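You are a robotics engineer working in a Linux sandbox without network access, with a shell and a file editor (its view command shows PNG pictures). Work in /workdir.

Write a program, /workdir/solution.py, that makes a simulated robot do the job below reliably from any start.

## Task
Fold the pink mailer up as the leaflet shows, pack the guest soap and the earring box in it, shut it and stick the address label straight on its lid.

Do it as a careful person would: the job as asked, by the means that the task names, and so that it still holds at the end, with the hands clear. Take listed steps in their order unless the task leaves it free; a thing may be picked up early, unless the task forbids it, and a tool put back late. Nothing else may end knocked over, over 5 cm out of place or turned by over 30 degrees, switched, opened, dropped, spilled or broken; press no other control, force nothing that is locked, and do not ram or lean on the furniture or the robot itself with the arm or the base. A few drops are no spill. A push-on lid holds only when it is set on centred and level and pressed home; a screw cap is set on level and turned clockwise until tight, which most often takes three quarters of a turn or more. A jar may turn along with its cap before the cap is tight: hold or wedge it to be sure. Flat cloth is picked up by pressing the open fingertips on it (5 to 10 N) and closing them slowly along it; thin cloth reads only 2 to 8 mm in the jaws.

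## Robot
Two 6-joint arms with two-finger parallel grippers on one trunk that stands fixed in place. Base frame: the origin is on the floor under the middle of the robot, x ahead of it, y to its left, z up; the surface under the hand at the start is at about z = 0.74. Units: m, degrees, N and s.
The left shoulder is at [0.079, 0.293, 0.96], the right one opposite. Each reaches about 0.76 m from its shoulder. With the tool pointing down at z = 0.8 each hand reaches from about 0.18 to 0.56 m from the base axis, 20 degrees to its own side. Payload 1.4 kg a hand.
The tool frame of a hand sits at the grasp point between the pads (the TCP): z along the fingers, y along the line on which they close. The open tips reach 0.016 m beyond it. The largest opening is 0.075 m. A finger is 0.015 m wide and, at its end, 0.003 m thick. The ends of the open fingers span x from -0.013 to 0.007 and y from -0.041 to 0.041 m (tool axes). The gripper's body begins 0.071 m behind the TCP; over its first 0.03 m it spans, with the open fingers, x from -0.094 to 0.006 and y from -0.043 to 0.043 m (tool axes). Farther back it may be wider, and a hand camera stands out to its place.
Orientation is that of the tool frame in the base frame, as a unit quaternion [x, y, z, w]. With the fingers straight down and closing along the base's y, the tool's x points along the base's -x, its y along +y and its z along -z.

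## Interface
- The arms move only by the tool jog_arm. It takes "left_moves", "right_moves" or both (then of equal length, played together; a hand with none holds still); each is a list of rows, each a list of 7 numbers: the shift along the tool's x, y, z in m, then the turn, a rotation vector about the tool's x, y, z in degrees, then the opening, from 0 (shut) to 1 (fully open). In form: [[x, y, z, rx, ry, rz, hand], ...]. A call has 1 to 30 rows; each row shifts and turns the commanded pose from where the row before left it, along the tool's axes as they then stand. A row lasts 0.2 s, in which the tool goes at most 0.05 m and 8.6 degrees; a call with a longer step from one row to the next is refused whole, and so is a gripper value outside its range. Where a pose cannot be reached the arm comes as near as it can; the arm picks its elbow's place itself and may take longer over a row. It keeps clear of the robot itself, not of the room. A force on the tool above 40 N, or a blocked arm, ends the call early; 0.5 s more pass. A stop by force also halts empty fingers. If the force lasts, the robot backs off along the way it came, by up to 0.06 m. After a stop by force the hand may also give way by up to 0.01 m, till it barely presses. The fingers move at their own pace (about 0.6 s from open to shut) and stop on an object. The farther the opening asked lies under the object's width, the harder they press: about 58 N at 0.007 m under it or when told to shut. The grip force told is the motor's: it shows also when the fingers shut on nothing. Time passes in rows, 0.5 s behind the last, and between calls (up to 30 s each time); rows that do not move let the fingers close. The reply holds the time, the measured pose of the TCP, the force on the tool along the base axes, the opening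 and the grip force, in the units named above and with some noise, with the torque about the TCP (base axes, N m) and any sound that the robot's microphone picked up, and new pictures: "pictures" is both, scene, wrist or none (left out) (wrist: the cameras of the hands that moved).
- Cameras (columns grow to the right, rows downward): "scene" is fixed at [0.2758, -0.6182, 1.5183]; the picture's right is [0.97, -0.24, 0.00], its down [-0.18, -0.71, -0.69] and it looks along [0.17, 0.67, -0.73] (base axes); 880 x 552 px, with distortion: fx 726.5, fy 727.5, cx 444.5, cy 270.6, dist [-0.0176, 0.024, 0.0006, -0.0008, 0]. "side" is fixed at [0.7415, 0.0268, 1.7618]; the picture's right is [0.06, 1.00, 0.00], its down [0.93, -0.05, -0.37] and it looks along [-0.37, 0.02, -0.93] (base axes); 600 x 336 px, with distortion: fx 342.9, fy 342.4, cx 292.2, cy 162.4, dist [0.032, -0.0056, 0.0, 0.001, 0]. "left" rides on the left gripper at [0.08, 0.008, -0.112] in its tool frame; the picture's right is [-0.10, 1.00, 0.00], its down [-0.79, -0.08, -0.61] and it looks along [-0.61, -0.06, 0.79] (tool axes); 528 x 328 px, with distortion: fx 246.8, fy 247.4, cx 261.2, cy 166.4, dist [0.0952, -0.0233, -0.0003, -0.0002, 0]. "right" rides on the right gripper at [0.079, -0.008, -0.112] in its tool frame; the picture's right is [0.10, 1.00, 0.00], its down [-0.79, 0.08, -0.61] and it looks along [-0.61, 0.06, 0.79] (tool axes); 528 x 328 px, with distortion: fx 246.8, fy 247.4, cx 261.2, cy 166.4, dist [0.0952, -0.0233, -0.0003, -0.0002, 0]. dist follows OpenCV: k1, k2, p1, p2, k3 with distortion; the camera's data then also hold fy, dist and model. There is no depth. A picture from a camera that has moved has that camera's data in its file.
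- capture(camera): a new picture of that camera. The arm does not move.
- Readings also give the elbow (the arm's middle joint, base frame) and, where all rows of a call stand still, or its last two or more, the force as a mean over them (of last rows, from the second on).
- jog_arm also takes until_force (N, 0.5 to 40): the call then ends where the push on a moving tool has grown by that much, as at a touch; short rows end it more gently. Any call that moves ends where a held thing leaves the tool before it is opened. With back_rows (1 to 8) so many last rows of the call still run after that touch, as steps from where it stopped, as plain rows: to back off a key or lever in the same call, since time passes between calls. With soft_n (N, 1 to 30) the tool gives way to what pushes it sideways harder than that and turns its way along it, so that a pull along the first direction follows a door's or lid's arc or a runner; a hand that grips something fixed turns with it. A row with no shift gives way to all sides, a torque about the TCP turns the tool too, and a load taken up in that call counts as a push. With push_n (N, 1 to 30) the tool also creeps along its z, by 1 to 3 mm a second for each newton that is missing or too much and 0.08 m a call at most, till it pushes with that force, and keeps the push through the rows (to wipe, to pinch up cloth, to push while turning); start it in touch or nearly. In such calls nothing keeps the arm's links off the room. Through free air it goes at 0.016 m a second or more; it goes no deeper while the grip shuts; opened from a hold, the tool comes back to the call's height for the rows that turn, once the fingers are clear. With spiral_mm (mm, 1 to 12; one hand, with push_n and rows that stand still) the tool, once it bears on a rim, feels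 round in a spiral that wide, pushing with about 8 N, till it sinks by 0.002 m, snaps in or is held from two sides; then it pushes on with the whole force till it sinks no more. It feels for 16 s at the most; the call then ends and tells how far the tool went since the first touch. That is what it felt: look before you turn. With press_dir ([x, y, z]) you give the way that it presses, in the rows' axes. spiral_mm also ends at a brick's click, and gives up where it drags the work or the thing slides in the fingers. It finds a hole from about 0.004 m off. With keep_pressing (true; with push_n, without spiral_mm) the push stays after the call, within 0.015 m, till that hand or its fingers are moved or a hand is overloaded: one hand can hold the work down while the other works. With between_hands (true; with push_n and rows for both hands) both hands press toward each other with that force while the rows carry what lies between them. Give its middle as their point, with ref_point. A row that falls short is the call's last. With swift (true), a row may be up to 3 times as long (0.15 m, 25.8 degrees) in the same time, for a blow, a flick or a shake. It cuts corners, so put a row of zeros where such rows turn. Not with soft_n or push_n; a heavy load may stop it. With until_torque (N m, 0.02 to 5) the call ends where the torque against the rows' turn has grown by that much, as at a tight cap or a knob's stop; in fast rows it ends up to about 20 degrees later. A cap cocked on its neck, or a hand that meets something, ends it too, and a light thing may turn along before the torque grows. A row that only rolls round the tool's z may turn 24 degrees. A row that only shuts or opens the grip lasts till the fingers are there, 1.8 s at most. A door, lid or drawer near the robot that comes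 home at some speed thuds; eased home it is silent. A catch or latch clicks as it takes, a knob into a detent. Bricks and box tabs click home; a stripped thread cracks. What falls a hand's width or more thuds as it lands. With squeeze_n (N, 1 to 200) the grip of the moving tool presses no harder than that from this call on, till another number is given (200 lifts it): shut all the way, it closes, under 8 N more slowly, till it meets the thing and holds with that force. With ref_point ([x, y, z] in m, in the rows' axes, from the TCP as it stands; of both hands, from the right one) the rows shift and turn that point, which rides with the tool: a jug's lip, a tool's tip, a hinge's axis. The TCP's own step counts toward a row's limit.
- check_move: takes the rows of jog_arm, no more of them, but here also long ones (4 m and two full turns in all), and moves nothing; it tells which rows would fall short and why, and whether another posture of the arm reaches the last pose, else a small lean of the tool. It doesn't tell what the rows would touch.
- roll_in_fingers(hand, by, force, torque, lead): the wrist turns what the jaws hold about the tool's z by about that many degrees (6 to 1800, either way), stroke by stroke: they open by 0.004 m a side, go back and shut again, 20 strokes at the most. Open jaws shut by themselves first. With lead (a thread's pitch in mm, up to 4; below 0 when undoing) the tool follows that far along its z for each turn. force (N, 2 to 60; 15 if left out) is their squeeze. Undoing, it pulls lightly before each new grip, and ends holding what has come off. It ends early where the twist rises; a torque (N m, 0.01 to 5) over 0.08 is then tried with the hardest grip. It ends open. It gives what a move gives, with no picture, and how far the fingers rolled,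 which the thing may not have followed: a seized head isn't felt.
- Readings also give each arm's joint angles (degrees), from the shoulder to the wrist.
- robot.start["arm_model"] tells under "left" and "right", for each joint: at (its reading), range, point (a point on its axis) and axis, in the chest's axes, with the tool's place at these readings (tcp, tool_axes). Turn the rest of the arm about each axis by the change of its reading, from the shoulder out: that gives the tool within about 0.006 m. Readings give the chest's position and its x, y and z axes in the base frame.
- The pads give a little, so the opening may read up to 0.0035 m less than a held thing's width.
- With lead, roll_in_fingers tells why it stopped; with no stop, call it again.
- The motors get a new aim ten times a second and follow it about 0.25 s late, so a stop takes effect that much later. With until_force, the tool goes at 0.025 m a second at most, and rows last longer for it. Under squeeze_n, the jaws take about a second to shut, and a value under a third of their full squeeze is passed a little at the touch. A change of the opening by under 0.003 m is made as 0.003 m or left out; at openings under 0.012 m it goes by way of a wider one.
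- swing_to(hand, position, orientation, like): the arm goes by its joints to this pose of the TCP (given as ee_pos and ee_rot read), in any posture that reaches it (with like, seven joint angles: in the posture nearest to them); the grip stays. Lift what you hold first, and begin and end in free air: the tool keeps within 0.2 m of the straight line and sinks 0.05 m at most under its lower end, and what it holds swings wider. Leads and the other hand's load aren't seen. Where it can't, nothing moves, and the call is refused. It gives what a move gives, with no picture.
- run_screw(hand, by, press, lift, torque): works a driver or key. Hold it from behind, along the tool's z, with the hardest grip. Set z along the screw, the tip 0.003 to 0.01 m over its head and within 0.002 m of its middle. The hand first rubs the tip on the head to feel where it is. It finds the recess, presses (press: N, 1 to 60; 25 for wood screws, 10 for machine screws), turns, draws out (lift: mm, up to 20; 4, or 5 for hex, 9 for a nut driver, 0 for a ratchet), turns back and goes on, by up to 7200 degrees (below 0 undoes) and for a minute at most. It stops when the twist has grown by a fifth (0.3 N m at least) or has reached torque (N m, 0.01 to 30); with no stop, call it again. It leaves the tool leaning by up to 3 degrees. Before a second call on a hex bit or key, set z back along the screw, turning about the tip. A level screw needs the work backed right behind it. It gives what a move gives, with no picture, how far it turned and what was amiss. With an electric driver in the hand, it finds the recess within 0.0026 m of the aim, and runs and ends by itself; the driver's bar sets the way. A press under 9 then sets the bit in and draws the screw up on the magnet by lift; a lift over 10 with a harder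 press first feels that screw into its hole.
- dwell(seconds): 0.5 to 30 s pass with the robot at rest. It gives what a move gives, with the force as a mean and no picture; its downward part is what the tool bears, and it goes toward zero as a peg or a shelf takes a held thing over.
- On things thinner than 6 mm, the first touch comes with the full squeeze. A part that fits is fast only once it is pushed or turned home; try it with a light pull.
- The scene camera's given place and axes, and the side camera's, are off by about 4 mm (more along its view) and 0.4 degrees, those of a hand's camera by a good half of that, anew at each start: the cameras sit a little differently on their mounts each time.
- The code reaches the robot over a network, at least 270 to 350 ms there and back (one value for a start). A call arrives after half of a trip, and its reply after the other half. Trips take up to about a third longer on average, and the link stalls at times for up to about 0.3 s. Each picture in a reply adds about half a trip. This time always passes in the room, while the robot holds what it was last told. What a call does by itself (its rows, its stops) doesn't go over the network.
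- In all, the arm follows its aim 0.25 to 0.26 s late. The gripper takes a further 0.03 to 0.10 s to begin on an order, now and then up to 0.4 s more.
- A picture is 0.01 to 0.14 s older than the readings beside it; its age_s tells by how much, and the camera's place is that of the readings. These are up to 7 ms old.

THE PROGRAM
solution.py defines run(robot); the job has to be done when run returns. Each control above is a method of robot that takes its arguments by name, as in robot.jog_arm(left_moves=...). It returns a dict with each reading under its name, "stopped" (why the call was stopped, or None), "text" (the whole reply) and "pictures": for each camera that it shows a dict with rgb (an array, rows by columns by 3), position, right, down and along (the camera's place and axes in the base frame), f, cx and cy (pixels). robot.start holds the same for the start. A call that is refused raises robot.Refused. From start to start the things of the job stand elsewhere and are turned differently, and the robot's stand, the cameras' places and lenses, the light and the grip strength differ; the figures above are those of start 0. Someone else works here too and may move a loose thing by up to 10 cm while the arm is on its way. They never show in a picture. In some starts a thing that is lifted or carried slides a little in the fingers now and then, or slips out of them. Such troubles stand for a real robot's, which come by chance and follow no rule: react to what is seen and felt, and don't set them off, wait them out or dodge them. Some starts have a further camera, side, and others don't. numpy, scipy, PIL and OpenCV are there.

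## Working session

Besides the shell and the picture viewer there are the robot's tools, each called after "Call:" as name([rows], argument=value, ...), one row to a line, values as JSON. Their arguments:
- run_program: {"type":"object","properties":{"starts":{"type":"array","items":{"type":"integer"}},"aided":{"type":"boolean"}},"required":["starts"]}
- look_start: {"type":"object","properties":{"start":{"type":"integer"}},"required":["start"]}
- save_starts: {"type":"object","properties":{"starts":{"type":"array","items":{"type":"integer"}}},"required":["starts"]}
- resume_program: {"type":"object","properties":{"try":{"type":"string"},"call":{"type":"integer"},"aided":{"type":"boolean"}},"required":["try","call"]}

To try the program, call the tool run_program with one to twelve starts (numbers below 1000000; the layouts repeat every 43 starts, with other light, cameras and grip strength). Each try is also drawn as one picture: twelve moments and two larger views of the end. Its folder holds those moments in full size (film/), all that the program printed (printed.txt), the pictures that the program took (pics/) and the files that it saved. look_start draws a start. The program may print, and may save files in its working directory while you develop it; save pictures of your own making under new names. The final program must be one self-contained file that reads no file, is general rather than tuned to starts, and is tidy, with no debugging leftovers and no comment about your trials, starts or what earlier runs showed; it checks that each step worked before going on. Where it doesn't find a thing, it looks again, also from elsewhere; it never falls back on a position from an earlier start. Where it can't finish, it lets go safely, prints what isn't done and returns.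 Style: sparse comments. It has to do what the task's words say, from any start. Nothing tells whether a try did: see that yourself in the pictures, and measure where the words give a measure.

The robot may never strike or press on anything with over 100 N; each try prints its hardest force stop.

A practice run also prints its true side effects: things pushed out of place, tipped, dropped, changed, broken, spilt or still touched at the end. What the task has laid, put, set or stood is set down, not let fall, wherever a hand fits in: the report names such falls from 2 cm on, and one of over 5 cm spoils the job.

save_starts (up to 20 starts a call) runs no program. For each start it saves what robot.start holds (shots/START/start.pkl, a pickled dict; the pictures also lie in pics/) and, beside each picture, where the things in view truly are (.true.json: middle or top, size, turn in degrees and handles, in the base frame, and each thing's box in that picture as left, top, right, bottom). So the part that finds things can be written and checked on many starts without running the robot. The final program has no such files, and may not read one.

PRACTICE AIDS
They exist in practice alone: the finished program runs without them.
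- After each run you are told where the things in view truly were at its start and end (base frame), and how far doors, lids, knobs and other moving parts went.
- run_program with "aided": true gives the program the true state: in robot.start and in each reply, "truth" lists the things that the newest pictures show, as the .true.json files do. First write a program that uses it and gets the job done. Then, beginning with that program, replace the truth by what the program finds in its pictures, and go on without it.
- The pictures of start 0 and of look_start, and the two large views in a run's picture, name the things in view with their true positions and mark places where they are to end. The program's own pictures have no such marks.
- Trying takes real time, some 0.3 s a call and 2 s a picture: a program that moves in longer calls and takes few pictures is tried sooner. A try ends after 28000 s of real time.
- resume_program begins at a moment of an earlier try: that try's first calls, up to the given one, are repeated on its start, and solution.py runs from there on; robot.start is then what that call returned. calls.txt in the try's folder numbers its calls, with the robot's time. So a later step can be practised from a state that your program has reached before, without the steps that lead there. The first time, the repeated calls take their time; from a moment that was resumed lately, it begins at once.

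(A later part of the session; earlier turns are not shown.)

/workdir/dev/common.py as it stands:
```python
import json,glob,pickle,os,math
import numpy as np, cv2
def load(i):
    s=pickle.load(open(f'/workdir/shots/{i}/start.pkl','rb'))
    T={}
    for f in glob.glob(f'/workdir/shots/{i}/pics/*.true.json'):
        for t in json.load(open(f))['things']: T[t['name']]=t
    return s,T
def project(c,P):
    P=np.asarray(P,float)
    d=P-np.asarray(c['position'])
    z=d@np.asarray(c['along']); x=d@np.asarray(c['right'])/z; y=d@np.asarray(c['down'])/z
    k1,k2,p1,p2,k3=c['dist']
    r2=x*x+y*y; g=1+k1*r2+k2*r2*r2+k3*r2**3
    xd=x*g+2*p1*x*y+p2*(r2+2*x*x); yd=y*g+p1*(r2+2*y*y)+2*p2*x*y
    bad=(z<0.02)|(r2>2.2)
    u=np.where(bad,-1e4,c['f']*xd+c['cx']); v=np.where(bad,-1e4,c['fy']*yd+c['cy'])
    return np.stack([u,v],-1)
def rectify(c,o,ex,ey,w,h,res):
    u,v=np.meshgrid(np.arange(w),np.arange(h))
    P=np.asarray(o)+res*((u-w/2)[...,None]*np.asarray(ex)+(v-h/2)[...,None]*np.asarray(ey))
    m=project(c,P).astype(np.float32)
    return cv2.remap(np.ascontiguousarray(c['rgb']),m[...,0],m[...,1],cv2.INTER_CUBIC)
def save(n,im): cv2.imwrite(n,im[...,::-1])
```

```bash
cd /workdir; ls; ls dev; cat solution.py; wc -l dev/core.py dev/job.py dev/first.py dev/harness.py
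```

```text
dev
out
pics
runs
shots
solution.py
start0
__pycache__
boot.py
common.py
core.py
core_ctx11.py
core_ctx14.py
core_ctx16.py
core_ctx17a.py
dry.py
events.py
evload.py
evs2.py
evt.py
evt2.py
evt3.py
exp.py
first.py
first_ctx14.py
first_ctx16.py
fric.py
geom.py
harness.py
job.py
job_ctx10.py
job_ctx11.py
job_ctx12.py
job_ctx14.py
job_ctx15.py
job_ctx16.py
job_ctx17a.py
job_ctx9.py
job_old.py
kfit.py
kin.py
lib.py
lo.sh
local.py
outl.py
pics.py
probe.pkl
replay.py
scan.py
sheet.py
show.py
sim.py
stiff.py
summ.py
synth.py
t_fing.py
t_fing2.py
track_old.py
wfit.py
import sys; sys.path.insert(0,'/workdir/dev')
from first import *
class J(Dev,Job): pass
def run(robot): runjob(robot,J,script)
   917 dev/core.py
  1210 dev/job.py
    94 dev/first.py
   132 dev/harness.py
  2353 total
```

```bash
cd /workdir; sed -n 1,470p dev/core.py
```

```text
import itertools
import re

import cv2
import numpy as np
from scipy.ndimage import grey_erosion, map_coordinates
from scipy.spatial.transform import Rotation

# Lengths are in mm and angles in degrees. The mailer's frame has its origin on the table under
# the middle of the base, X to the right and Y toward the lid.
HANDS = ("left", "right")
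OTHER = {"left": "right", "right": "left"}
SIDE = {"left": -1, "right": 1}
TABLE = 740.0
X, Y, Z = np.eye(3)
OPEN = 75.0
CARD = 3.0
NEAR, FAR = 170, 760


class Trouble(Exception):
    pass


class Unreachable(Trouble):
    pass


class Blocked(Trouble):
    pass


def vec(*v):
    return np.array(v, float)


def unit(v):
    return np.asarray(v, float) / np.linalg.norm(v)


def sin(a):
    return np.sin(np.radians(a))


def cos(a):
    return np.cos(np.radians(a))


def wrap(a, period=360.0):
    return (a + period / 2) % period - period / 2


def rot(v):
    return cv2.Rodrigues(np.radians(np.asarray(v, float)))[0]


def rotvec(R):
    return np.degrees(cv2.Rodrigues(R)[0].ravel())


def pose(p=(0, 0, 0), R=None):
    T = np.eye(4)
    T[:3, 3] = p
    if R is not None:
        T[:3, :3] = R
    return T


def inv(T):
    return pose(-T[:3, :3].T @ T[:3, 3], T[:3, :3].T)


def at(T, P):
    return np.asarray(P, float) @ T[:3, :3].T + T[:3, 3]


def about(point, v):
    R = rot(v)
    return pose(point - R @ point, R)


def nudge(x):
    return pose(x[:3], rot(x[3:]))


def offset(T):
    return np.r_[T[:3, 3], rotvec(T[:3, :3])]


def blend(A, B, s):
    R = A[:3, :3] @ rot(s * rotvec(A[:3, :3].T @ B[:3, :3]))
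    return pose(A[:3, 3] + s * (B[:3, 3] - A[:3, 3]), R)


def flat_pose(x, y, yaw):
    return pose((x, y, TABLE), rot((0, 0, yaw)))


def yaw_of(T):
    return np.degrees(np.arctan2(T[1, 0], T[0, 0]))


def climb(score, P, steps, turn):
    """Shifts and turns a pose on the table, in ever smaller steps, while its score rises."""
    for step in steps:
        moves = [np.eye(4)] + [nudge(sign * step * e) for e in np.diag(vec(1, 1, 0, 0, 0, turn))[[0, 1, 5]] for sign in (1, -1)]
        for _ in range(6):
            best = np.argmax([score(P @ move) for move in moves])
            P = P @ moves[best]
            if not best:
                break
    return P


def carried(T):
    """Turns a small shift and turn in T's frame into the same motion in T's parent frame."""
    R = T[:3, :3]
    A = np.zeros((6, 6))
    A[:3, :3] = A[3:, 3:] = R
    A[:3, 3:] = np.cross(T[:3, 3], R.T).T * np.pi / 180
    return A


# ---------------------------------------------------------------- the blank

def make_panels():
    def mirrored(half):
        return half + [(-x, y) for x, y in half[::-1] if x]

    def strip(a, b, ya, yb):
        return [(a, -ya), (b, -yb), (b, yb), (a, ya)]

    panels = {
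        "base": (None, (0, 51.5), -X, strip(-93.3, 93.3, 51.5, 51.5)),
        "front": ("base", (0, -51.5), -X, mirrored(
            [(0, -102), (7, -105), (10, -112), (90, -112), (90, -51.5)])),
        "back": (None, (0, 51.5), X, mirrored([(90, 51.5), (90, 112.4)])),
        "lid": ("back", (0, 112.4), X, mirrored([(82.1, 112.4), (82.1, 212.1)])),
        "tuck": ("lid", (0, 212.1), X, mirrored([(79, 212.1), (79, 250), (74, 262), (62, 267)])),
    }
    ear = [(90, 54), (135, 54), (139, 58), (139, 94), (114, 109), (90, 110)]
    wing = [(82.1, 113), (100, 118), (120, 133), (135, 158), (135, 188), (82.1, 205)]
    for hand, s in SIDE.items():
        for name, parent, x, shape in (
                ("front ear", "front", 90, [(a, -b) for a, b in ear[::-1]]),
                ("back ear", "back", 90, ear),
                ("wing", "lid", 82.1, wing),
                ("wall", "base", 93.3, strip(93.3, 154.3, 52, 52)),
                ("top", hand + " wall", 154.3, strip(154.3, 161.1, 50, 50)),
                ("inner", hand + " top", 161.1, strip(161.1, 221, 48, 46))):
            panels[f"{hand} {name}"] = (parent, (s * x, 0), -s * Y, [(s * a, b) for a, b in shape[::s]])
    return panels


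PANELS = make_panels()


def panel_poses(angles):
    """Each panel's pose. The angles of base and back wall count from the table, the others from their parent."""
    T = {}
    for name, (parent, point, axis, _) in PANELS.items():
        T[name] = T.get(parent, np.eye(4)) @ about(vec(*point, CARD / 2), axis * angles.get(name, 0.0))
    return T


def panel_rim(shape, step=4.0, trim=3.0):
    P = np.c_[shape, np.full(len(shape), CARD)]
    rim = []
    for a, b in zip(P, np.roll(P, -1, 0)):
        t = unit(b - a)
        rim += [(a + t * s, t, np.cross(t, Z)) for s in np.arange(trim, np.linalg.norm(b - a) - trim + 1, step)]
    return np.array(rim)


def blank_outline():
    shapes = [np.array(panel[3], np.float32) for panel in PANELS.values()]
    rim, owner = [], []
    for name, panel in PANELS.items():
        for point in panel_rim(panel[3]):
            if all(cv2.pointPolygonTest(s, tuple((point[0] + 5 * point[2])[:2]), False) < 0 for s in shapes):
                rim.append(point)
                owner.append(name)
    return np.array(rim), np.array(owner)


def make_atlas():
    atlas = np.full((600, 600), -1, np.int8)
    for k, panel in enumerate(PANELS.values()):
        cv2.fillPoly(atlas, [np.round(np.array(panel[3]) + 299.5).astype(np.int32)], k)
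    return atlas


def lineage(name):
    return [name] + lineage(PANELS[name][0]) if name else []


OUTLINE, OWNER = blank_outline()
NAMES = list(PANELS)
ATLAS = make_atlas()
RIMS = [panel_rim(panel[3], 8, 4) for panel in PANELS.values()]
RIM, RIM_PANEL = np.concatenate(RIMS), np.repeat(range(len(RIMS)), [len(rim) for rim in RIMS])
SWINGS = np.array([[hinge in lineage(name) for hinge in NAMES] for name in NAMES])
ROOTS = [NAMES.index("base"), NAMES.index("back")]
HINGES = np.array([(vec(*point, CARD / 2), axis) for _, point, axis, _ in PANELS.values()])


def panel_frames(M, angles):
    return M @ np.array(list(panel_poses(angles).values()))


def eyes(frames):
    """The camera's place in each panel's frame, and the height of the face that it sees."""
    eye = -np.einsum("...ji,...j->...i", frames[..., :3, :3], frames[..., :3, 3])
    return eye, CARD * (eye[..., 2] > CARD / 2)


def depths(frames, panels, rays):
    """How far along each of a camera's rays each panel lies."""
    eye, face = (a.astype(np.float32) for a in eyes(frames))
    d = frames[..., :3, :3].swapaxes(-1, -2).astype(np.float32) @ rays.T.astype(np.float32)
    s = (face - eye[..., 2])[..., None] / (d[..., 2, :] + 1e-9)
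    x, y = (np.clip(s * d[..., i, :] + (eye[..., i, None] + 300), 0, 599).astype(np.int32) for i in (0, 1))
    return np.where((ATLAS[y, x] == np.reshape(panels, (-1, 1))) & (s > 0), s, np.inf)


def first_hit(frames, rays):
    """The panel that each ray meets first, or -1."""
    s = depths(frames, range(len(frames)), rays)
    return np.where(np.isfinite(s.min(0)), s.argmin(0), -1)


# Silhouette of an open finger (tool frame): its outer edge, then the far edge of its inner face.
FINGER_EDGES = ([(7, 55.3, -38), (7, 49.3, -24), (7, 43.9, -10), (7, 41.7, 4), (7, 40.5, 10)],
                [(-7.8, 37.5, 12), (-18.2, 37.5, 0), (-27, 37.5, -14), (-37.5, 37.5, -30)])
FINGER_END = (5.4, 38.7, 16)
TIP = vec(-1, 0, 16)
CARD_TINT = vec(5.32, 5.04, 5.07)


# ---------------------------------------------------------------- pictures

class View:
    """A picture, with its colours taken relative to the flat card's (tint)."""

    def __init__(self, picture, tint=CARD_TINT):
        self.rgb = np.ascontiguousarray(picture["rgb"])
        axes = np.stack([picture["right"], picture["down"], picture["along"]], 1)
        self.T = pose(1000 * np.asarray(picture["position"]), Rotation.from_matrix(axes).as_matrix())
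        self.focal = vec(picture["f"], picture.get("fy", picture["f"]))
        self.centre = vec(picture["cx"], picture["cy"])
        self.dist = list(picture.get("dist", [0.0] * 5))
        self.log = np.log(cv2.GaussianBlur(self.rgb.astype(np.float32), (0, 0), 0.7) + 12) - np.float32(tint)
        self.light, green, blue = cv2.split(self.log)
        self.red, self.pink = self.light - green, blue - green
        self.magenta = self.red + 0.55 * self.pink + 0.15
        self.card = np.where(self.rgb[..., 0] > 247, np.maximum(self.magenta, self.pink + 0.12), self.magenta)
        self.shown = np.clip(np.maximum((self.light + 0.85) / 0.2, self.card / 0.05 - 0.6), 0, 1) * (self.rgb[..., 1] < 244)

    def colour(self, kind):
        """A picture that is above zero where it shows that kind of thing."""
        if kind == "card":
            return self.card
        if kind == "wood":
            return np.minimum(0.09 - abs(self.red + 0.12), -0.23 - self.pink)
        white = np.minimum(self.pink + 0.19, self.red + 0.42)
        if kind == "paper":
            return np.minimum(white, self.light + 0.75)
        if kind == "earring box":
            image = np.minimum(-0.33 - self.magenta, self.pink + 0.27)
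        elif kind == "guest soap":
            image = np.minimum(np.maximum(-0.455 - self.pink, -0.245 - self.magenta), -0.22 - self.pink)
        else:
            image = np.minimum(np.minimum(white, -0.06 - self.magenta), self.light + 0.45)
        return cv2.morphologyEx(image, cv2.MORPH_CLOSE, np.ones((7, 7), np.uint8))

    def marks(self, kind):
        """+1 on that kind of thing, -1 on anything else, 0 where it is too dark or bright to tell."""
        return np.where(self.colour(kind) > 0, 1, -self.shown).astype(np.float32)

    def pixels(self, P):
        """Projects points given in the camera's frame."""
        z = np.maximum(P[..., 2], 1e-3)
        x, y = P[..., 0] / z, P[..., 1] / z
        k1, k2, p1, p2, k3 = self.dist
        r2 = np.minimum(x * x + y * y, 2.2)
        g = 1 + r2 * (k1 + r2 * (k2 + r2 * k3))
        u = np.stack([x * g + 2 * p1 * x * y + p2 * (r2 + 2 * x * x),
                      y * g + 2 * p2 * x * y + p1 * (r2 + 2 * y * y)], -1)
        return np.clip(u * self.focal + self.centre, -1e4, 1e4)

    def project(self, P):
        return self.pixels(at(inv(self.T), P))

    def sample(self, image, u):
        return map_coordinates(image, [u[..., 1], u[..., 0]], order=1, cval=np.nan)

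    def from_above(self, image, grid):
        u = self.project(grid).astype(np.float32)
        return cv2.remap(image, u[..., 0], u[..., 1], cv2.INTER_LINEAR, borderValue=(np.nan,) * 4)

    def edges(self, T, rim, reach, image, shown):
        """Seeks where the image drops across each rim point (place, tangent, outward). T leads to the camera's frame."""
        Q = at(T, rim[:, 0])
        u = self.pixels(Q)
        n = (self.pixels(at(T, rim[:, 0] + rim[:, 1])) - u)[:, ::-1] * (1, -1)
        n *= np.sign(((self.pixels(at(T, rim[:, 0] + rim[:, 2])) - u) * n).sum(1))[:, None]
        n /= np.linalg.norm(n, axis=1)[:, None] + 1e-9
        s = np.arange(-reach - 2, reach + 2.01, 0.5)
        line = u[:, None] + n[:, None] * s[:, None]
        level, shown = self.sample(image, line), self.sample(shown, line)
        drop = np.nan_to_num((level[:, :-8] - level[:, 8:]) * np.minimum(shown[:, :-8], shown[:, 8:]))
        peak = drop.max(1)
        near = abs(np.arange(drop.shape[1]) - drop.argmax(1)[:, None]) < 7
        w = np.clip(drop - 0.6 * peak[:, None], 0, None) * near
        miss = w @ s[4:-4] / (w.sum(1) + 1e-9)
        slope = np.stack([((self.pixels(at(nudge(e * 0.05), Q)) - u) * n).sum(1) / 0.05 for e in np.eye(6)], 1)
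        return miss, slope, (peak > 0.15) & (abs(miss) < reach - 0.6)

    def fit(self, T, rim, reaches, spread, fingers=False):
        """Refines T. Returns it, its information matrix in the camera's frame and the points that agree."""
        image, shown = self.card, self.shown
        if fingers:
            image, shown = -0.62 * np.exp(np.minimum(self.log.mean(2), -0.1)), np.ones_like(shown)
        prior, T0 = np.diag(1 / np.asarray(spread, float) ** 2), T
        for reach in reaches:
            miss, slope, found = self.edges(T, rim, reach, image, shown)
            gone = offset(T @ inv(T0))
            x = np.zeros(6)
            for _ in range(6):
                w = found / (1 + ((miss - slope @ x) / max(reach / 5, 0.5)) ** 2) / max(reach / 4, 1) ** 2
                info = slope.T @ (slope * w[:, None])
                x = np.linalg.solve(info + prior, slope.T @ (w * miss) - prior @ gone)
            T = nudge(x) @ T
        return T, info, found & (abs(miss - slope @ x) < 1.2)


def trial_angles(name):
    if name in ("base", "back", "lid"):
        return np.arange(-12 * (name == "lid"), 36 if name == "base" else 97, 4)
    return np.arange(-49 * ("front ear" in name), 120, 7)


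class Sight:
    """A picture prepared for following the mailer. Its camera may be off by spread (mm, degrees)."""

    def __init__(self, view, spread):
        self.view, self.T, self.spread = view, view.T, np.repeat(spread, 3)
        self.near = view.T[2, 3] < TABLE + 500
        outer = (view.red - view.pink + 0.12 * view.light) / 0.15
        self.layers = cv2.merge([np.clip(view.card / 0.12, -1, 1), outer, view.light / 0.3, view.shown])
        cell = 6
        coarse = cv2.blur(self.layers, (3, 3))[cell // 2::cell, cell // 2::cell]
        u = np.stack(np.meshgrid(*(np.arange(n) * cell + cell // 2 for n in coarse.shape[1::-1])), -1)
        rays = cv2.undistortPoints(((u - view.centre) / view.focal).reshape(-1, 1, 2), np.eye(3), np.array(view.dist))[:, 0]
        card, _, _, shown = coarse.reshape(-1, 4).T
        self.rays, self.card = np.c_[rays, np.ones(len(rays))][shown > 0.8], card[shown > 0.8]

    def covered(self, frames):
        return first_hit(inv(self.T) @ frames, self.rays) >= 0

    def edges(self, frames, reach):
        """For the rim points in view: which, where, the way across the edge, its miss (px) and a weight."""
        frames = inv(self.T) @ frames
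        F = frames[RIM_PANEL]
        rim = RIM.copy()
        rim[:, 0, 2] = eyes(frames)[1][RIM_PANEL]
        Q, along, outward = (rim @ F[:, :3, :3].swapaxes(1, 2)).swapaxes(0, 1)
        Q = Q + F[:, :3, 3]
        across = np.cross(along, Q)
        across /= np.linalg.norm(across, axis=1)[:, None]
        slant = (across * outward).sum(1)
        across *= np.sign(slant)[:, None]
        u = self.view.pixels(Q)
        k = np.flatnonzero((abs(slant) > 0.2) & (Q[:, 2] > 40) & (abs(u - self.view.centre) < self.view.centre - 3).all(1))
        inside, outside = first_hit(frames, np.r_[Q[k] - 2 * outward[k], Q[k] + 5 * across[k]]).reshape(2, -1)
        alike = (outside >= 0) & ((frames[outside, :3, 2] * F[k, :3, 2]).sum(1) > 0.85)
        keep = (inside == RIM_PANEL[k]) & ~alike
        k, free = k[keep], outside[keep] < 0
        if not len(k):
            return k, Q[k], Q[k], np.zeros(0), np.zeros(0), 0
        Q, u = Q[k], u[k]
        scale = np.linalg.norm(Q, axis=1)[:, None] / self.view.focal[0]
        s = np.arange(-reach - 2.0, reach + 2.1)
        line = (u[:, None] + (self.view.pixels(Q + across[k] * scale) - u)[:, None] * s[:, None]).astype(np.float32)
        profile = cv2.remap(self.layers, line[..., 0], line[..., 1], cv2.INTER_LINEAR)
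        inner, outer = (profile[:, :-4] + profile[:, 1:-3]) / 2, (profile[:, 3:-1] + profile[:, 4:]) / 2
        step = inner - outer
        strength = np.maximum(step[..., 0] / 1.5, ~free[:, None] * np.tanh(np.hypot(step[..., 1], step[..., 2])) * 0.8)
        strength *= (inner[..., 0] > 0) * np.minimum(inner[..., 3], outer[..., 3])
        s = s[2:-2]
        best = (strength * (1 - 0.4 * abs(s) / reach)).argmax(1)
        peak = strength[np.arange(len(k)), best]
        w = np.clip(strength - 0.6 * peak[:, None], 0, None) * (abs(s - s[best, None]) < 3)
        miss = w @ s / (w.sum(1) + 1e-9)
        weight = np.clip(2.5 * peak - 0.6, 0, 1) * (abs(miss) < reach - 0.5)
        return k, Q, across[k] / scale, miss, weight, profile[..., 3].min(1).sum()


class Tracker:
    """Fits the mailer's place and the angles of its creases, of which only the loose ones give much, to pictures."""

    def __init__(self, sights, M, angles, loose):
        self.sights, self.M, self.M0 = sights, M, M
        self.angles = np.array([angles[name] for name in NAMES], float)
        self.expected = self.angles.copy()
        self.leeway = np.array([8 if name in loose else 1.2 for name in NAMES])
        for sight in sights:
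            sight.T = sight.view.T

    def frames(self):
        return panel_frames(self.M, dict(zip(NAMES, self.angles)))

    def hinges(self, frames):
        points, axes = (frames[:, :3, :3] @ HINGES.swapaxes(1, 2)).transpose(2, 0, 1)
        return points + frames[:, :3, 3], axes

    def refine(self, reaches):
        n = 3 + len(NAMES)
        sigma = np.concatenate([(12, 12, 4), self.leeway] + [sight.spread for sight in self.sights])
        for reach in reaches:
            frames, rows, misses, weights = self.frames(), [], [], []
            points, axes = self.hinges(frames)
            for i, sight in enumerate(self.sights):
                k, Q, g, miss, weight, _ = sight.edges(frames, reach)
                P, G = at(sight.T, Q), g @ sight.T[:3, :3].T
                J = np.zeros((len(k), len(sigma)))
                J[:, :2] = G @ self.M[:3, :2]
                J[:, 2] = np.radians(np.cross(P - self.M[:3, 3], G)[:, 2])
                J[:, 3:n] = np.radians(np.cross(P, G) @ axes.T - G @ np.cross(axes, points).T) * SWINGS[RIM_PANEL[k]]
                J[:, n + 6 * i:n + 6 * i + 6] = -np.c_[g, np.radians(np.cross(Q, g))]
                noise = np.sqrt(0.5 + 0.6 * (g * g).sum(1) + (reach / 6) ** 2)
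                rows.append(J / noise[:, None])
                misses.append(miss / noise)
                weights.append(weight)
            J, miss, weight = map(np.concatenate, (rows, misses, weights))
            gone = np.concatenate([offset(inv(self.M0) @ self.M)[[0, 1, 5]], self.angles - self.expected]
                                  + [offset(inv(sight.view.T) @ sight.T) for sight in self.sights])
            x = np.zeros(len(sigma))
            for width in (4, 3, 2, 1.5, 1.2, 1.2):
                w = weight / (1 + ((miss - J @ x) / width) ** 2) ** 2 / 3
                H = J.T @ (J * w[:, None]) + np.diag(sigma ** -2)
                x = np.linalg.solve(H, J.T @ (w * miss) - gone / sigma ** 2)
            self.M = self.M @ nudge(vec(x[0], x[1], 0, 0, 0, x[2]))
            self.angles += x[3:n]
            self.angles[ROOTS] = np.maximum(self.angles[ROOTS], 0)
            for sight, shift in zip(self.sights, x[n:].reshape(-1, 6)):
                sight.T = sight.T @ nudge(shift)
        self.seen = np.sqrt(np.diag(np.linalg.inv(H)))[3:n] < 4.5

    def score(self, M, angles, edges=True):
        frames, total = panel_frames(M, dict(zip(NAMES, angles))), 0
        for sight in self.sights:
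            total += sight.card[sight.covered(frames)].sum()
            if edges:
                *_, miss, weight, shown = sight.edges(frames, 4)
                total += 1.5 * weight @ np.exp(-miss ** 2 / 12) - 0.6 * shown
        return total

    def search(self, starts):
        """Moves the mailer to where it covers most card."""
        cover = lambda M: self.score(M, self.angles, False)
        self.M = self.M0 = max((climb(cover, M, (64, 32, 16, 8), 0.4) for M in starts), key=cover)

    def rethink(self, name):
        """Takes another angle for a crease if it fits clearly better."""
        h = NAMES.index(name)
        values = np.r_[self.angles[h], trial_angles(name)]
        scores = np.array([self.score(self.M, np.where(np.arange(len(NAMES)) == h, a, self.angles)) for a in values])
        best = (scores - 5 * np.minimum(abs(values - values[0]) / 20, 1)).argmax()
        self.angles[h] = self.expected[h] = values[best]
```

```bash
cd /workdir; sed -n 470,1000p dev/core.py
```

```text
        self.angles[h] = self.expected[h] = values[best]
        if best:
            self.leeway[h] = 8
        return best > 0

    def follow(self, unsure):
        """Returns the share of the rim in view that is found on an edge."""
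        self.refine((22, 14, 8, 5))
        for _ in range(2):
            changed = [self.rethink(name) for name in NAMES if name in unsure]
            self.refine((12, 8, 5, 3) if any(changed) else (3, 3))
            if not any(changed) or len(changed) < 2:
                break
        self.angles = np.where(self.seen & (self.leeway > 2), self.angles, self.expected)
        found = [sight.edges(self.frames(), 4)[3:] for sight in self.sights if sight.near]
        return min((weight @ np.exp(-miss ** 2 / 12) + 15) / (shown + 25) for miss, weight, shown in found)


def finger_rim():
    rim = []
    for edge, outward in zip(FINGER_EDGES, (Y, -Y)):
        edge = np.array(edge, float)
        for a, b in zip(edge[:-1], edge[1:]):
            rim += [(a + s * (b - a), unit(b - a), outward) for s in (0.2, 0.5, 0.8)]
    rim = np.array(rim + [(FINGER_END, Y, Z)] * 3)
    return np.concatenate([rim, rim * (1, -1, 1)])


FINGERS = finger_rim()


# ---------------------------------------------------------------- arms

class Arm:
    JOINTS = [0, 1, 3, 4, 5, 6]
    STIFFNESS = vec(270, 400, 300, 17, 14, 9)

    def __init__(self, model, chest):
        pick = lambda key: np.array(model[key], float)[self.JOINTS]
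        self.home, self.limits = pick("at"), pick("range")
        self.points = at(chest, 1000 * pick("point"))
        self.axes = np.array([chest[:3, :3] @ unit(a) for a in pick("axis")])
        axes = Rotation.from_matrix(np.array(model["tool_axes"]).T).as_matrix()
        self.tool = chest @ pose(1000 * np.array(model["tcp"]), axes)
        self.error = np.zeros(6)
        self.mount = np.eye(4)

    def chain(self, q):
        T, points, axes = np.eye(4), [], []
        for p, a, turn in zip(self.points, self.axes, q - self.home):
            points.append(at(T, p))
            axes.append(T[:3, :3] @ a)
            T = T @ about(p, a * turn)
        return T @ self.tool, np.array(points), np.array(axes)

    def forward(self, q):
        return self.chain(q)[0]

    def guess(self, T):
        wrist = at(T, (-43, 0, -167))[:2] - self.points[0, :2]
        heading = np.degrees(np.arctan2(wrist[1], wrist[0]))
        roll = wrap(np.degrees(np.arctan2(-T[1, 0], -T[0, 0])) - heading)
        sense = np.sign(self.axes[0, 2])
        return vec(sense * heading, 35, 80, 50, 90, -sense * np.clip(roll, -110, 110))

    def solve(self, T, near=None):
        for q in ([] if near is None else [near]) + [self.guess(T)]:
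            for _ in range(30):
                C, points, axes = self.chain(q)
                e = np.r_[T[:3, 3] - C[:3, 3], 3 * rotvec(T[:3, :3] @ C[:3, :3].T)]
                if e @ e < 0.003:
                    return q
                J = np.c_[np.radians(np.cross(axes, C[:3, 3] - points)), 3 * axes].T
                dq = np.linalg.solve(J.T @ J + 0.002 * np.eye(6), J.T @ e)
                q = np.clip(q + dq * min(1, 25 / abs(dq).max()), self.limits[:, 0] - 6, self.limits[:, 1] + 6)
        raise Unreachable("a pose is out of reach")

    def joints_for(self, T, near=None, margin=0.5):
        """The joint readings at which the tool truly is at T."""
        q = self.solve(T, near) - self.error
        if (q < self.limits[:, 0] + margin).any() or (q > self.limits[:, 1] - margin).any():
            raise Unreachable("a pose lies beyond a joint's range")
        return q

    def room(self, q):
        """How far the wrist, the gripper and its camera stay from the robot's own base."""
        T, points, _ = self.chain(q)
        parts = np.r_[points[3:], at(T, [(88, 0, -124), (-72, 24, -93), (-72, -24, -93)])]
        beyond = np.maximum(parts[:, [0, 2]] - (180, 863), 0)
        return (np.linalg.norm(beyond, axis=1) - (38, 36, 33, 20, 24, 24)).min()

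    def hull(self, q):
        """Balls (centres, radii) that cover the hand and the forearm."""
        T, points, _ = self.chain(q)
        hand = np.array([(-1, 0, 12, 6), (-12, 0, -20, 18), (-18, 0, -55, 28), (-55, 0, -60, 24), (88, 0, -124, 20),
                         (40, 0, -124, 10), (-43, 0, -120, 33), *((x, y, -93, 24) for x in (-16, -72) for y in (-24, 24))])
        links = [a + s * (b - a) for a, b in zip(points[2:], points[3:]) for s in (0.25, 0.5, 0.75, 1)]
        return np.r_[at(T, hand[:, :3]), links], np.r_[hand[:, 3], [37] * len(links)]

    def strain(self, q, force, tip, moment):
        """How far the soft joints' aim has to lead for the tool's tip to exert that force and moment."""
        T, points, axes = self.chain(q + self.error)
        return np.degrees((np.cross(axes, at(T, tip) - points) @ force / 1000 + axes @ moment) / self.STIFFNESS)

    def truly(self, q, reading):
        return self.forward(q + self.error) @ inv(self.forward(q)) @ reading


class Calibration:
    """Finds each arm's joint errors and camera seat from its pictures of the blank and of its own fingers."""

    def __init__(self, arms):
        self.arms = arms
        self.seat = {h: (np.diag([1 / 2.3 ** 2] * 3 + [1 / 0.3 ** 2] * 3), np.zeros(6)) for h in HANDS}
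        self.sights, self.places, self.priors = [], [], []

    def new_place(self, M, spread):
        self.places.append(M)
        self.priors.append((M, 1 / np.asarray(spread, float) ** 2))

    def add_fingers(self, hand, view, reading):
        T0 = inv(view.T) @ reading
        T, info, good = view.fit(T0, FINGERS, (9, 5, 3), [2.3] * 3 + [0.3] * 3, fingers=True)
        if good.sum() > 20:
            H, b = self.seat[hand]
            self.seat[hand] = (H + info / 8, b + info / 8 @ offset(T0 @ inv(T)))

    def add(self, hand, q, given, T, info):
        floor = carried(pose((0, 0, 130)))
        floor = floor @ np.diag([0.6 ** 2] * 3 + [0.2 ** 2] * 3) @ floor.T
        weight = np.linalg.inv(np.linalg.inv(info / 6 + 1e-6 * np.eye(6)) + floor)
        self.sights.append((hand, q, given, T, weight, len(self.places) - 1))

    def solve(self):
        size = 25 + 3 * len(self.places)
        for turn_no in range(4):
            H, b = np.zeros((size, size)), np.zeros(size)
            for k, hand in enumerate(HANDS):
                arm, (seat, pull) = self.arms[hand], self.seat[hand]
                joints, mount = slice(12 * k, 12 * k + 6), slice(12 * k + 6, 12 * k + 12)
                H[joints, joints] = np.diag(1 / vec(1, 2, 2.5, 3, 3, 3) ** 2)
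                b[joints] = -H[joints, joints] @ arm.error
                H[mount, mount] = seat
                b[mount] = pull - seat @ offset(arm.mount)
            H[24, 24] = 1 / 1.5 ** 2
            b[24] = (TABLE - self.places[0][2, 3]) * H[24, 24]
            for i, (M, (M0, weight)) in enumerate(zip(self.places, self.priors)):
                place = slice(25 + 3 * i, 28 + 3 * i)
                H[place, place] = np.diag(weight)
                b[place] = weight * offset(inv(M) @ M0)[[0, 1, 5]]
            self.misfit = []
            for hand, q, given, T, weight, i in self.sights:
                arm, k = self.arms[hand], HANDS.index(hand)
                C = arm.truly(q, given) @ arm.mount
                _, points, axes = arm.chain(q + arm.error)
                local = carried(inv(C))
                J = np.zeros((6, size))
                J[:, 12 * k:12 * k + 6] = local @ np.c_[np.radians(np.cross(points, axes)), axes].T
                J[:, 12 * k + 6:12 * k + 12] = np.eye(6)
                J[:, [25 + 3 * i, 26 + 3 * i, 27 + 3 * i, 24]] = -carried(inv(C) @ self.places[i])[:, [0, 1, 5, 2]]
                e = offset(inv(C) @ self.places[i] @ inv(T))
                self.misfit.append(e @ weight @ e)
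                if turn_no > 1:
                    weight = weight / (1 + self.misfit[-1] / 25)
                H += J.T @ weight @ J
                b += J.T @ weight @ e
            x = np.linalg.solve(H, b)
            for k, hand in enumerate(HANDS):
                self.arms[hand].error = self.arms[hand].error + x[12 * k:12 * k + 6]
                self.arms[hand].mount = self.arms[hand].mount @ nudge(x[12 * k + 6:12 * k + 12])
            for i, (dx, dy, turn) in enumerate(x[25:].reshape(-1, 3)):
                self.places[i] = self.places[i] @ nudge(vec(dx, dy, x[24], 0, 0, turn))
        self.covariance = np.linalg.inv(H)
        return self.places[-1]


def table_grid(centre, half, cell, height):
    x = np.arange(-half, half + cell / 2, cell)
    gx, gy = np.meshgrid(centre[0] + x, centre[1] + x)
    return np.stack([gx, gy, np.full_like(gx, TABLE + height)], -1)


def rectangle(x, y):
    return [(-x, -y), (x, -y), (x, y), (-x, y)]


def evidence(view, kind, grid, height=0):
    """Per cell of the grid, whether a block of that kind and height stands there."""
    marks = view.marks(kind)
    return np.min([np.nan_to_num(view.from_above(marks, grid + z * Z)) for z in {0, height}], 0)


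def match(seen, grid, shapes, yaws, border=20):
    """The best score and pose of the shapes on a map of evidence."""
    cell = grid[0, 1, 0] - grid[0, 0, 0]
    half = int((max(np.linalg.norm(shape, axis=1).max() for shape in shapes) + border) / cell) + 1
    padded = np.pad(seen, half).astype(np.float32)
    best = (-np.inf,)
    for yaw in yaws:
        mask = np.zeros((2 * half + 1,) * 2, np.uint8)
        R = rot((0, 0, yaw))[:2, :2]
        for shape in shapes:
            cv2.fillPoly(mask, [np.round(16 * (np.array(shape) @ R.T / cell + half)).astype(np.int32)], 1, shift=4)
        ring = cv2.dilate(mask, np.ones((int(2 * border / cell) | 1,) * 2, np.uint8))
        score = cv2.matchTemplate(padded, 2.0 * mask.astype(np.float32) - ring, cv2.TM_CCORR) / ring.sum()
        j, i = np.unravel_index(score.argmax(), score.shape)
        if score[j, i] > best[0]:
            best = (score[j, i], flat_pose(*grid[j, i, :2], yaw))
    return best


def find_block(views, kind, size, base, centre, half, yaws=range(0, 180, 10)):
    """The score and pose of a block of that kind and size, standing at height base within half of centre."""
    grid, shape = table_grid(centre, half + 50, 4, base), rectangle(size[0] / 2, size[1] / 2)
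    seen = np.array([evidence(view, kind, grid, size[2]) for view in views])
    seen = np.clip((seen + 0.5 * (seen > 0)).sum(0), -1, 1)
    seen[(grid[..., 0] > FAR) | (grid[..., 0] < NEAR)] = -1
    score, P = match(seen, grid, [shape], yaws, 10)
    corners = [(x, y, base + z) for x, y in shape for z in (0, size[2])]
    views = [(view, view.marks(kind)) for view in views if np.nan_to_num(view.sample(view.marks(kind), view.project(at(P, [Z * (base + size[2])])))) > 0]

    def overlap(P):
        total = 0
        for view, marks in views:
            outline = cv2.convexHull(np.round(16 * view.project(at(P, corners))).astype(np.int32))
            total += marks[cv2.fillConvexPoly(np.zeros(marks.shape, np.uint8), outline, 1, shift=4) > 0].sum()
        return total

    return score, climb(overlap, P, (3, 1.5, 0.7), 1.5)


def table_edge(views):
    """The x of the table's near edge."""
    grid = table_grid((540, 0), 420, 5, 0)[:, :73]
    wood, card = (np.array([evidence(view, kind, grid) for view in views]) for kind in ("wood", "card"))
    votes = (np.where(wood > 0, 1, 0.6 * wood) * (card < 0) - 0.04).sum((0, 1))
    return grid[0, np.cumsum(votes).argmin(), 0]


def match_blank(view, grid, yaws):
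    return match(evidence(view, "card", grid), grid, [panel[3] for panel in PANELS.values()], yaws)


# ---------------------------------------------------------------- moving

def facing(point, body):
    """Tool axes with the fingers along point and the gripper's body, opposite its camera, toward body."""
    z = unit(point)
    x = unit(z * (z @ body) - body)
    return np.c_[x, np.cross(z, x), z]


def leaning(*tilts):
    """The fingers' direction: down, tilted by each (direction, angle)."""
    return unit(sum((np.asarray(d) * sin(a) / cos(a) for d, a in tilts), -Z))


def finger_tip(R, side, gap, x=-1.0):
    """The end of the inner face of the finger that lies toward side."""
    return vec(x, np.sign(R[:, 1] @ side) * gap / 2, 16)


def placed(M, p, R, tip=TIP):
    return M @ pose(np.asarray(p, float) - R @ tip, R)


class Rig:
    def __init__(self, robot):
        self.robot = robot
        self.reply = robot.start
        axes = Rotation.from_matrix(np.array(self.reply["chest axes"]).T).as_matrix()
        chest = pose(1000 * np.array(self.reply["chest position"]), axes)
        self.arms = {h: Arm(self.reply["arm_model"][h], chest) for h in HANDS}
        self.aim = {h: self.reading(h) for h in HANDS}
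        self.gap = {h: OPEN for h in HANDS}
        self.adrift = set()
        self.clicks = 0
        self.tints = {}
        self.floor = dict.fromkeys(HANDS, 0.0)

    def reading(self, hand):
        return pose(1000 * np.array(self.reply[hand + "_ee_pos"]),
                    Rotation.from_quat(self.reply[hand + "_ee_rot"]).as_matrix())

    def joints(self, hand):
        return np.array(self.reply[hand + "_joint angles"], float)[Arm.JOINTS]

    def width(self, hand):
        return 1000 * self.reply[hand + "_width"]

    def tool(self, hand):
        return self.arms[hand].truly(self.joints(hand), self.reading(hand))

    def command(self, hand, T, force=(0, 0, 0), tip=TIP, moment=(0, 0, 0)):
        arm = self.arms[hand]
        q = arm.joints_for(T, self.joints(hand))
        lead = arm.strain(q, force, tip, moment)
        while abs(lead).max() > 0.5 and arm.room(q + lead) < 3:
            lead *= 0.85
        return arm.forward(q + lead)

    def reaches(self, hand, *poses, room=5):
        arm = self.arms[hand]
        try:
            for T in poses:
                q = arm.joints_for(T, margin=3)
                arm.solve(pose(8 * unit(T[:3, 3] - arm.points[1])) @ T, q)
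                if arm.room(q) < room or q[2] > 148:
                    return False
        except Unreachable:
            return False
        return True

    def balls(self, hand, T):
        return self.arms[hand].hull(self.arms[hand].joints_for(T))

    def apart(self, left, right):
        """The clearance between the arms with their tools at these poses."""
        (a, ra), (b, rb) = self.balls("left", left), self.balls("right", right)
        return (np.linalg.norm(a[:, None] - b, axis=2) - ra[:, None] - rb).min()

    def eased(self, hand, T, most=40):
        """T, with the fingers leaning away from or toward the shoulder as far as is needed to reach it."""
        tip = at(T, TIP)
        outward = unit((tip - self.arms[hand].points[0]) * (1, 1, 0))
        for lean in sorted(range(-most, most + 1, 4), key=lambda a: abs(a - 1)):
            leant = about(tip, np.cross(outward, Z) * lean) @ T
            if self.reaches(hand, leant):
                return leant
        raise Unreachable("a place is out of reach")

    def play(self, paths, gaps=None, rest=0, pictures="none", **options):
        """Runs rows of commanded poses. Returns False if a held thing left the fingers on the way."""
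        gaps = gaps or {}
        paths = {h: list(paths.get(h) or [self.aim[h]]) for h in HANDS if h in paths or h in gaps}
        count = max(len(p) for p in [*paths.values(), *map(np.atleast_1d, gaps.values())]) + rest
        pad = lambda items: list(items) + [items[-1]] * (count - len(items))
        paths = {h: pad(p) for h, p in paths.items()}
        gaps = {h: pad(np.atleast_1d(gaps.get(h, self.gap[h]))) for h in paths}
        done, kept = 0, True
        while done < count:
            part, rows = {}, {}
            for h, path in paths.items():
                part[h] = [self.aim[h]]
                for T in path[done:done + 30]:
                    d = offset(inv(part[h][-1]) @ T)
                    share = min(1, 49 / (np.linalg.norm(d[:3]) + 1e-9), 8.5 / (np.linalg.norm(d[3:]) + 1e-9))
                    part[h].append(part[h][-1] @ nudge(share * d))
                steps = [offset(inv(a) @ b) / (1000, 1000, 1000, 1, 1, 1) for a, b in zip(part[h], part[h][1:])]
                rows[h + "_moves"] = [[*map(float, s), float(np.clip(g / OPEN, 0, 1))]
                                      for s, g in zip(steps, gaps[h][done:])]
            row = min(count - done, 30)
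            self.reply = self.robot.jog_arm(**rows, pictures=pictures if done + row == count else "none", **options)
            self.clicks += "click" in str(self.reply.get("heard", ""))
            why = self.reply["stopped"] or "".join(str(v) for k, v in self.reply.items() if "out of reach" in k)
            named = re.search(r"row (\d+)", why)
            row = min(row, int(named.group(1))) if named else row
            done += row
            for h in paths:
                self.gap[h] = gaps[h][done - 1]
                self.aim[h] = self.reading(h) if why else part[h][row]
            if why:
                self.adrift |= set(HANDS)
                kept = False
                if "left the tool" not in why:
                    raise Blocked(why)
        return kept

    def settle(self):
        """After a stop the commanded pose is known only roughly; a swing in free air sets it anew."""
        for hand in sorted(self.adrift):
            T = self.aim[hand]
            try:
                self.reply = self.robot.swing_to(
                    hand=hand, position=list(T[:3, 3] / 1000), like=list(self.reply[hand + "_joint angles"]),
                    orientation=list(Rotation.from_matrix(T[:3, :3]).as_quat()))
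            except self.robot.Refused:
                continue
            self.adrift.discard(hand)

    def line(self, hand, commands, step=35.0, turn=8.0, start=None):
        path, last = [], self.aim[hand] if start is None else start
        for T in commands:
            d = offset(inv(last) @ T)
            n = max(1, int(np.ceil(max(np.linalg.norm(d[:3]) / step, np.linalg.norm(d[3:]) / turn) - 1e-6)))
            path += [blend(last, T, (i + 1) / n) for i in range(n)]
            last = T
        return path

    def route(self, hand, poses, step=35.0, turn=8.0, start=None):
        return self.line(hand, [self.command(hand, T) for T in poses], step, turn, start)

    def move(self, hand, poses, gap=None, step=35.0, **options):
        return self.play({hand: self.route(hand, poses, step)}, None if gap is None else {hand: gap}, **options)

    def swing(self, hand, T, start=None):
        """Rows to T on which the tool goes straight and the wrist rolls the way that its range allows."""
        arm = self.arms[hand]
        start = self.aim[hand] if start is None else start
        a, b = arm.solve(start, self.joints(hand)), arm.joints_for(T)
        end = arm.forward(b)
        for n in range(1, 80):
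            d = offset(inv(start) @ end)
            if n < max(np.linalg.norm(d[:3]) / 45, np.linalg.norm(d[3:]) / 8.3):
                continue
            path = [start] + [arm.forward(a + (b - a) * (i + 1) / n) for i in range(n)]
            for i, P in enumerate(path[1:]):
                P[2, 3] = max(P[2, 3], start[2, 3] + (end[2, 3] - start[2, 3]) * (i + 1) / n - 3)
            steps = np.array([offset(inv(p) @ q) for p, q in zip(path, path[1:])])
            if np.linalg.norm(steps[:, :3], axis=1).max() < 48 and np.linalg.norm(steps[:, 3:], axis=1).max() < 8.5:
                return path[1:]
        raise Unreachable("no way to a pose")

    def rise(self, hand, height, step=30.0):
        lack = height - at(self.tool(hand), TIP)[2]
        return self.route(hand, [self.eased(hand, pose(Z * lack) @ self.tool(hand))], step) if lack > 8 else []

    def cross(self, hand, T, height, step=30.0, start=None):
        """Rows across at a clear height and down to T."""
        above = self.eased(hand, pose(Z * max(0, height - at(T, TIP)[2])) @ T)
        path = self.swing(hand, above, start)
        return path if np.allclose(above, T) else path + self.route(hand, [T], step, start=path[-1])

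    def view(self, camera):
        pictures = self.reply.setdefault("pictures", {})
        if camera not in pictures:
            pictures[camera] = self.robot.capture(camera=camera)["pictures"][camera]
        return View(pictures[camera], self.tints.get(camera, CARD_TINT))

    def balance(self, camera, M):
        """Learns a camera's tint from the blank at M and the table round it."""
        view, colours = self.look(camera), []
        for kind, beyond, shade in (("card", -15, 0), ("wood", 15, vec(-0.04, 0.08, -0.26))):
            u = view.project(at(M, OUTLINE[:, 0] + beyond * OUTLINE[:, 2]))
            u = u[(view.sample(view.colour(kind), u) > 0) & (view.sample(view.rgb[..., 0].astype(float), u) < 238)]
            colours += list(np.stack([view.sample(view.log[..., i], u) for i in range(3)], 1) - shade)
        if len(colours) > 30:
            self.tints[camera] = self.tints.get(camera, CARD_TINT) + np.median(colours - np.mean(colours, 1)[:, None], 0)

    def look(self, camera):
        """A picture with its camera's true place."""
        view = self.view(camera)
        if camera in HANDS:
            view.T = self.camera(camera, view)
        return view

    def camera(self, hand, view):
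        return self.arms[hand].truly(self.joints(hand), view.T) @ self.arms[hand].mount
```

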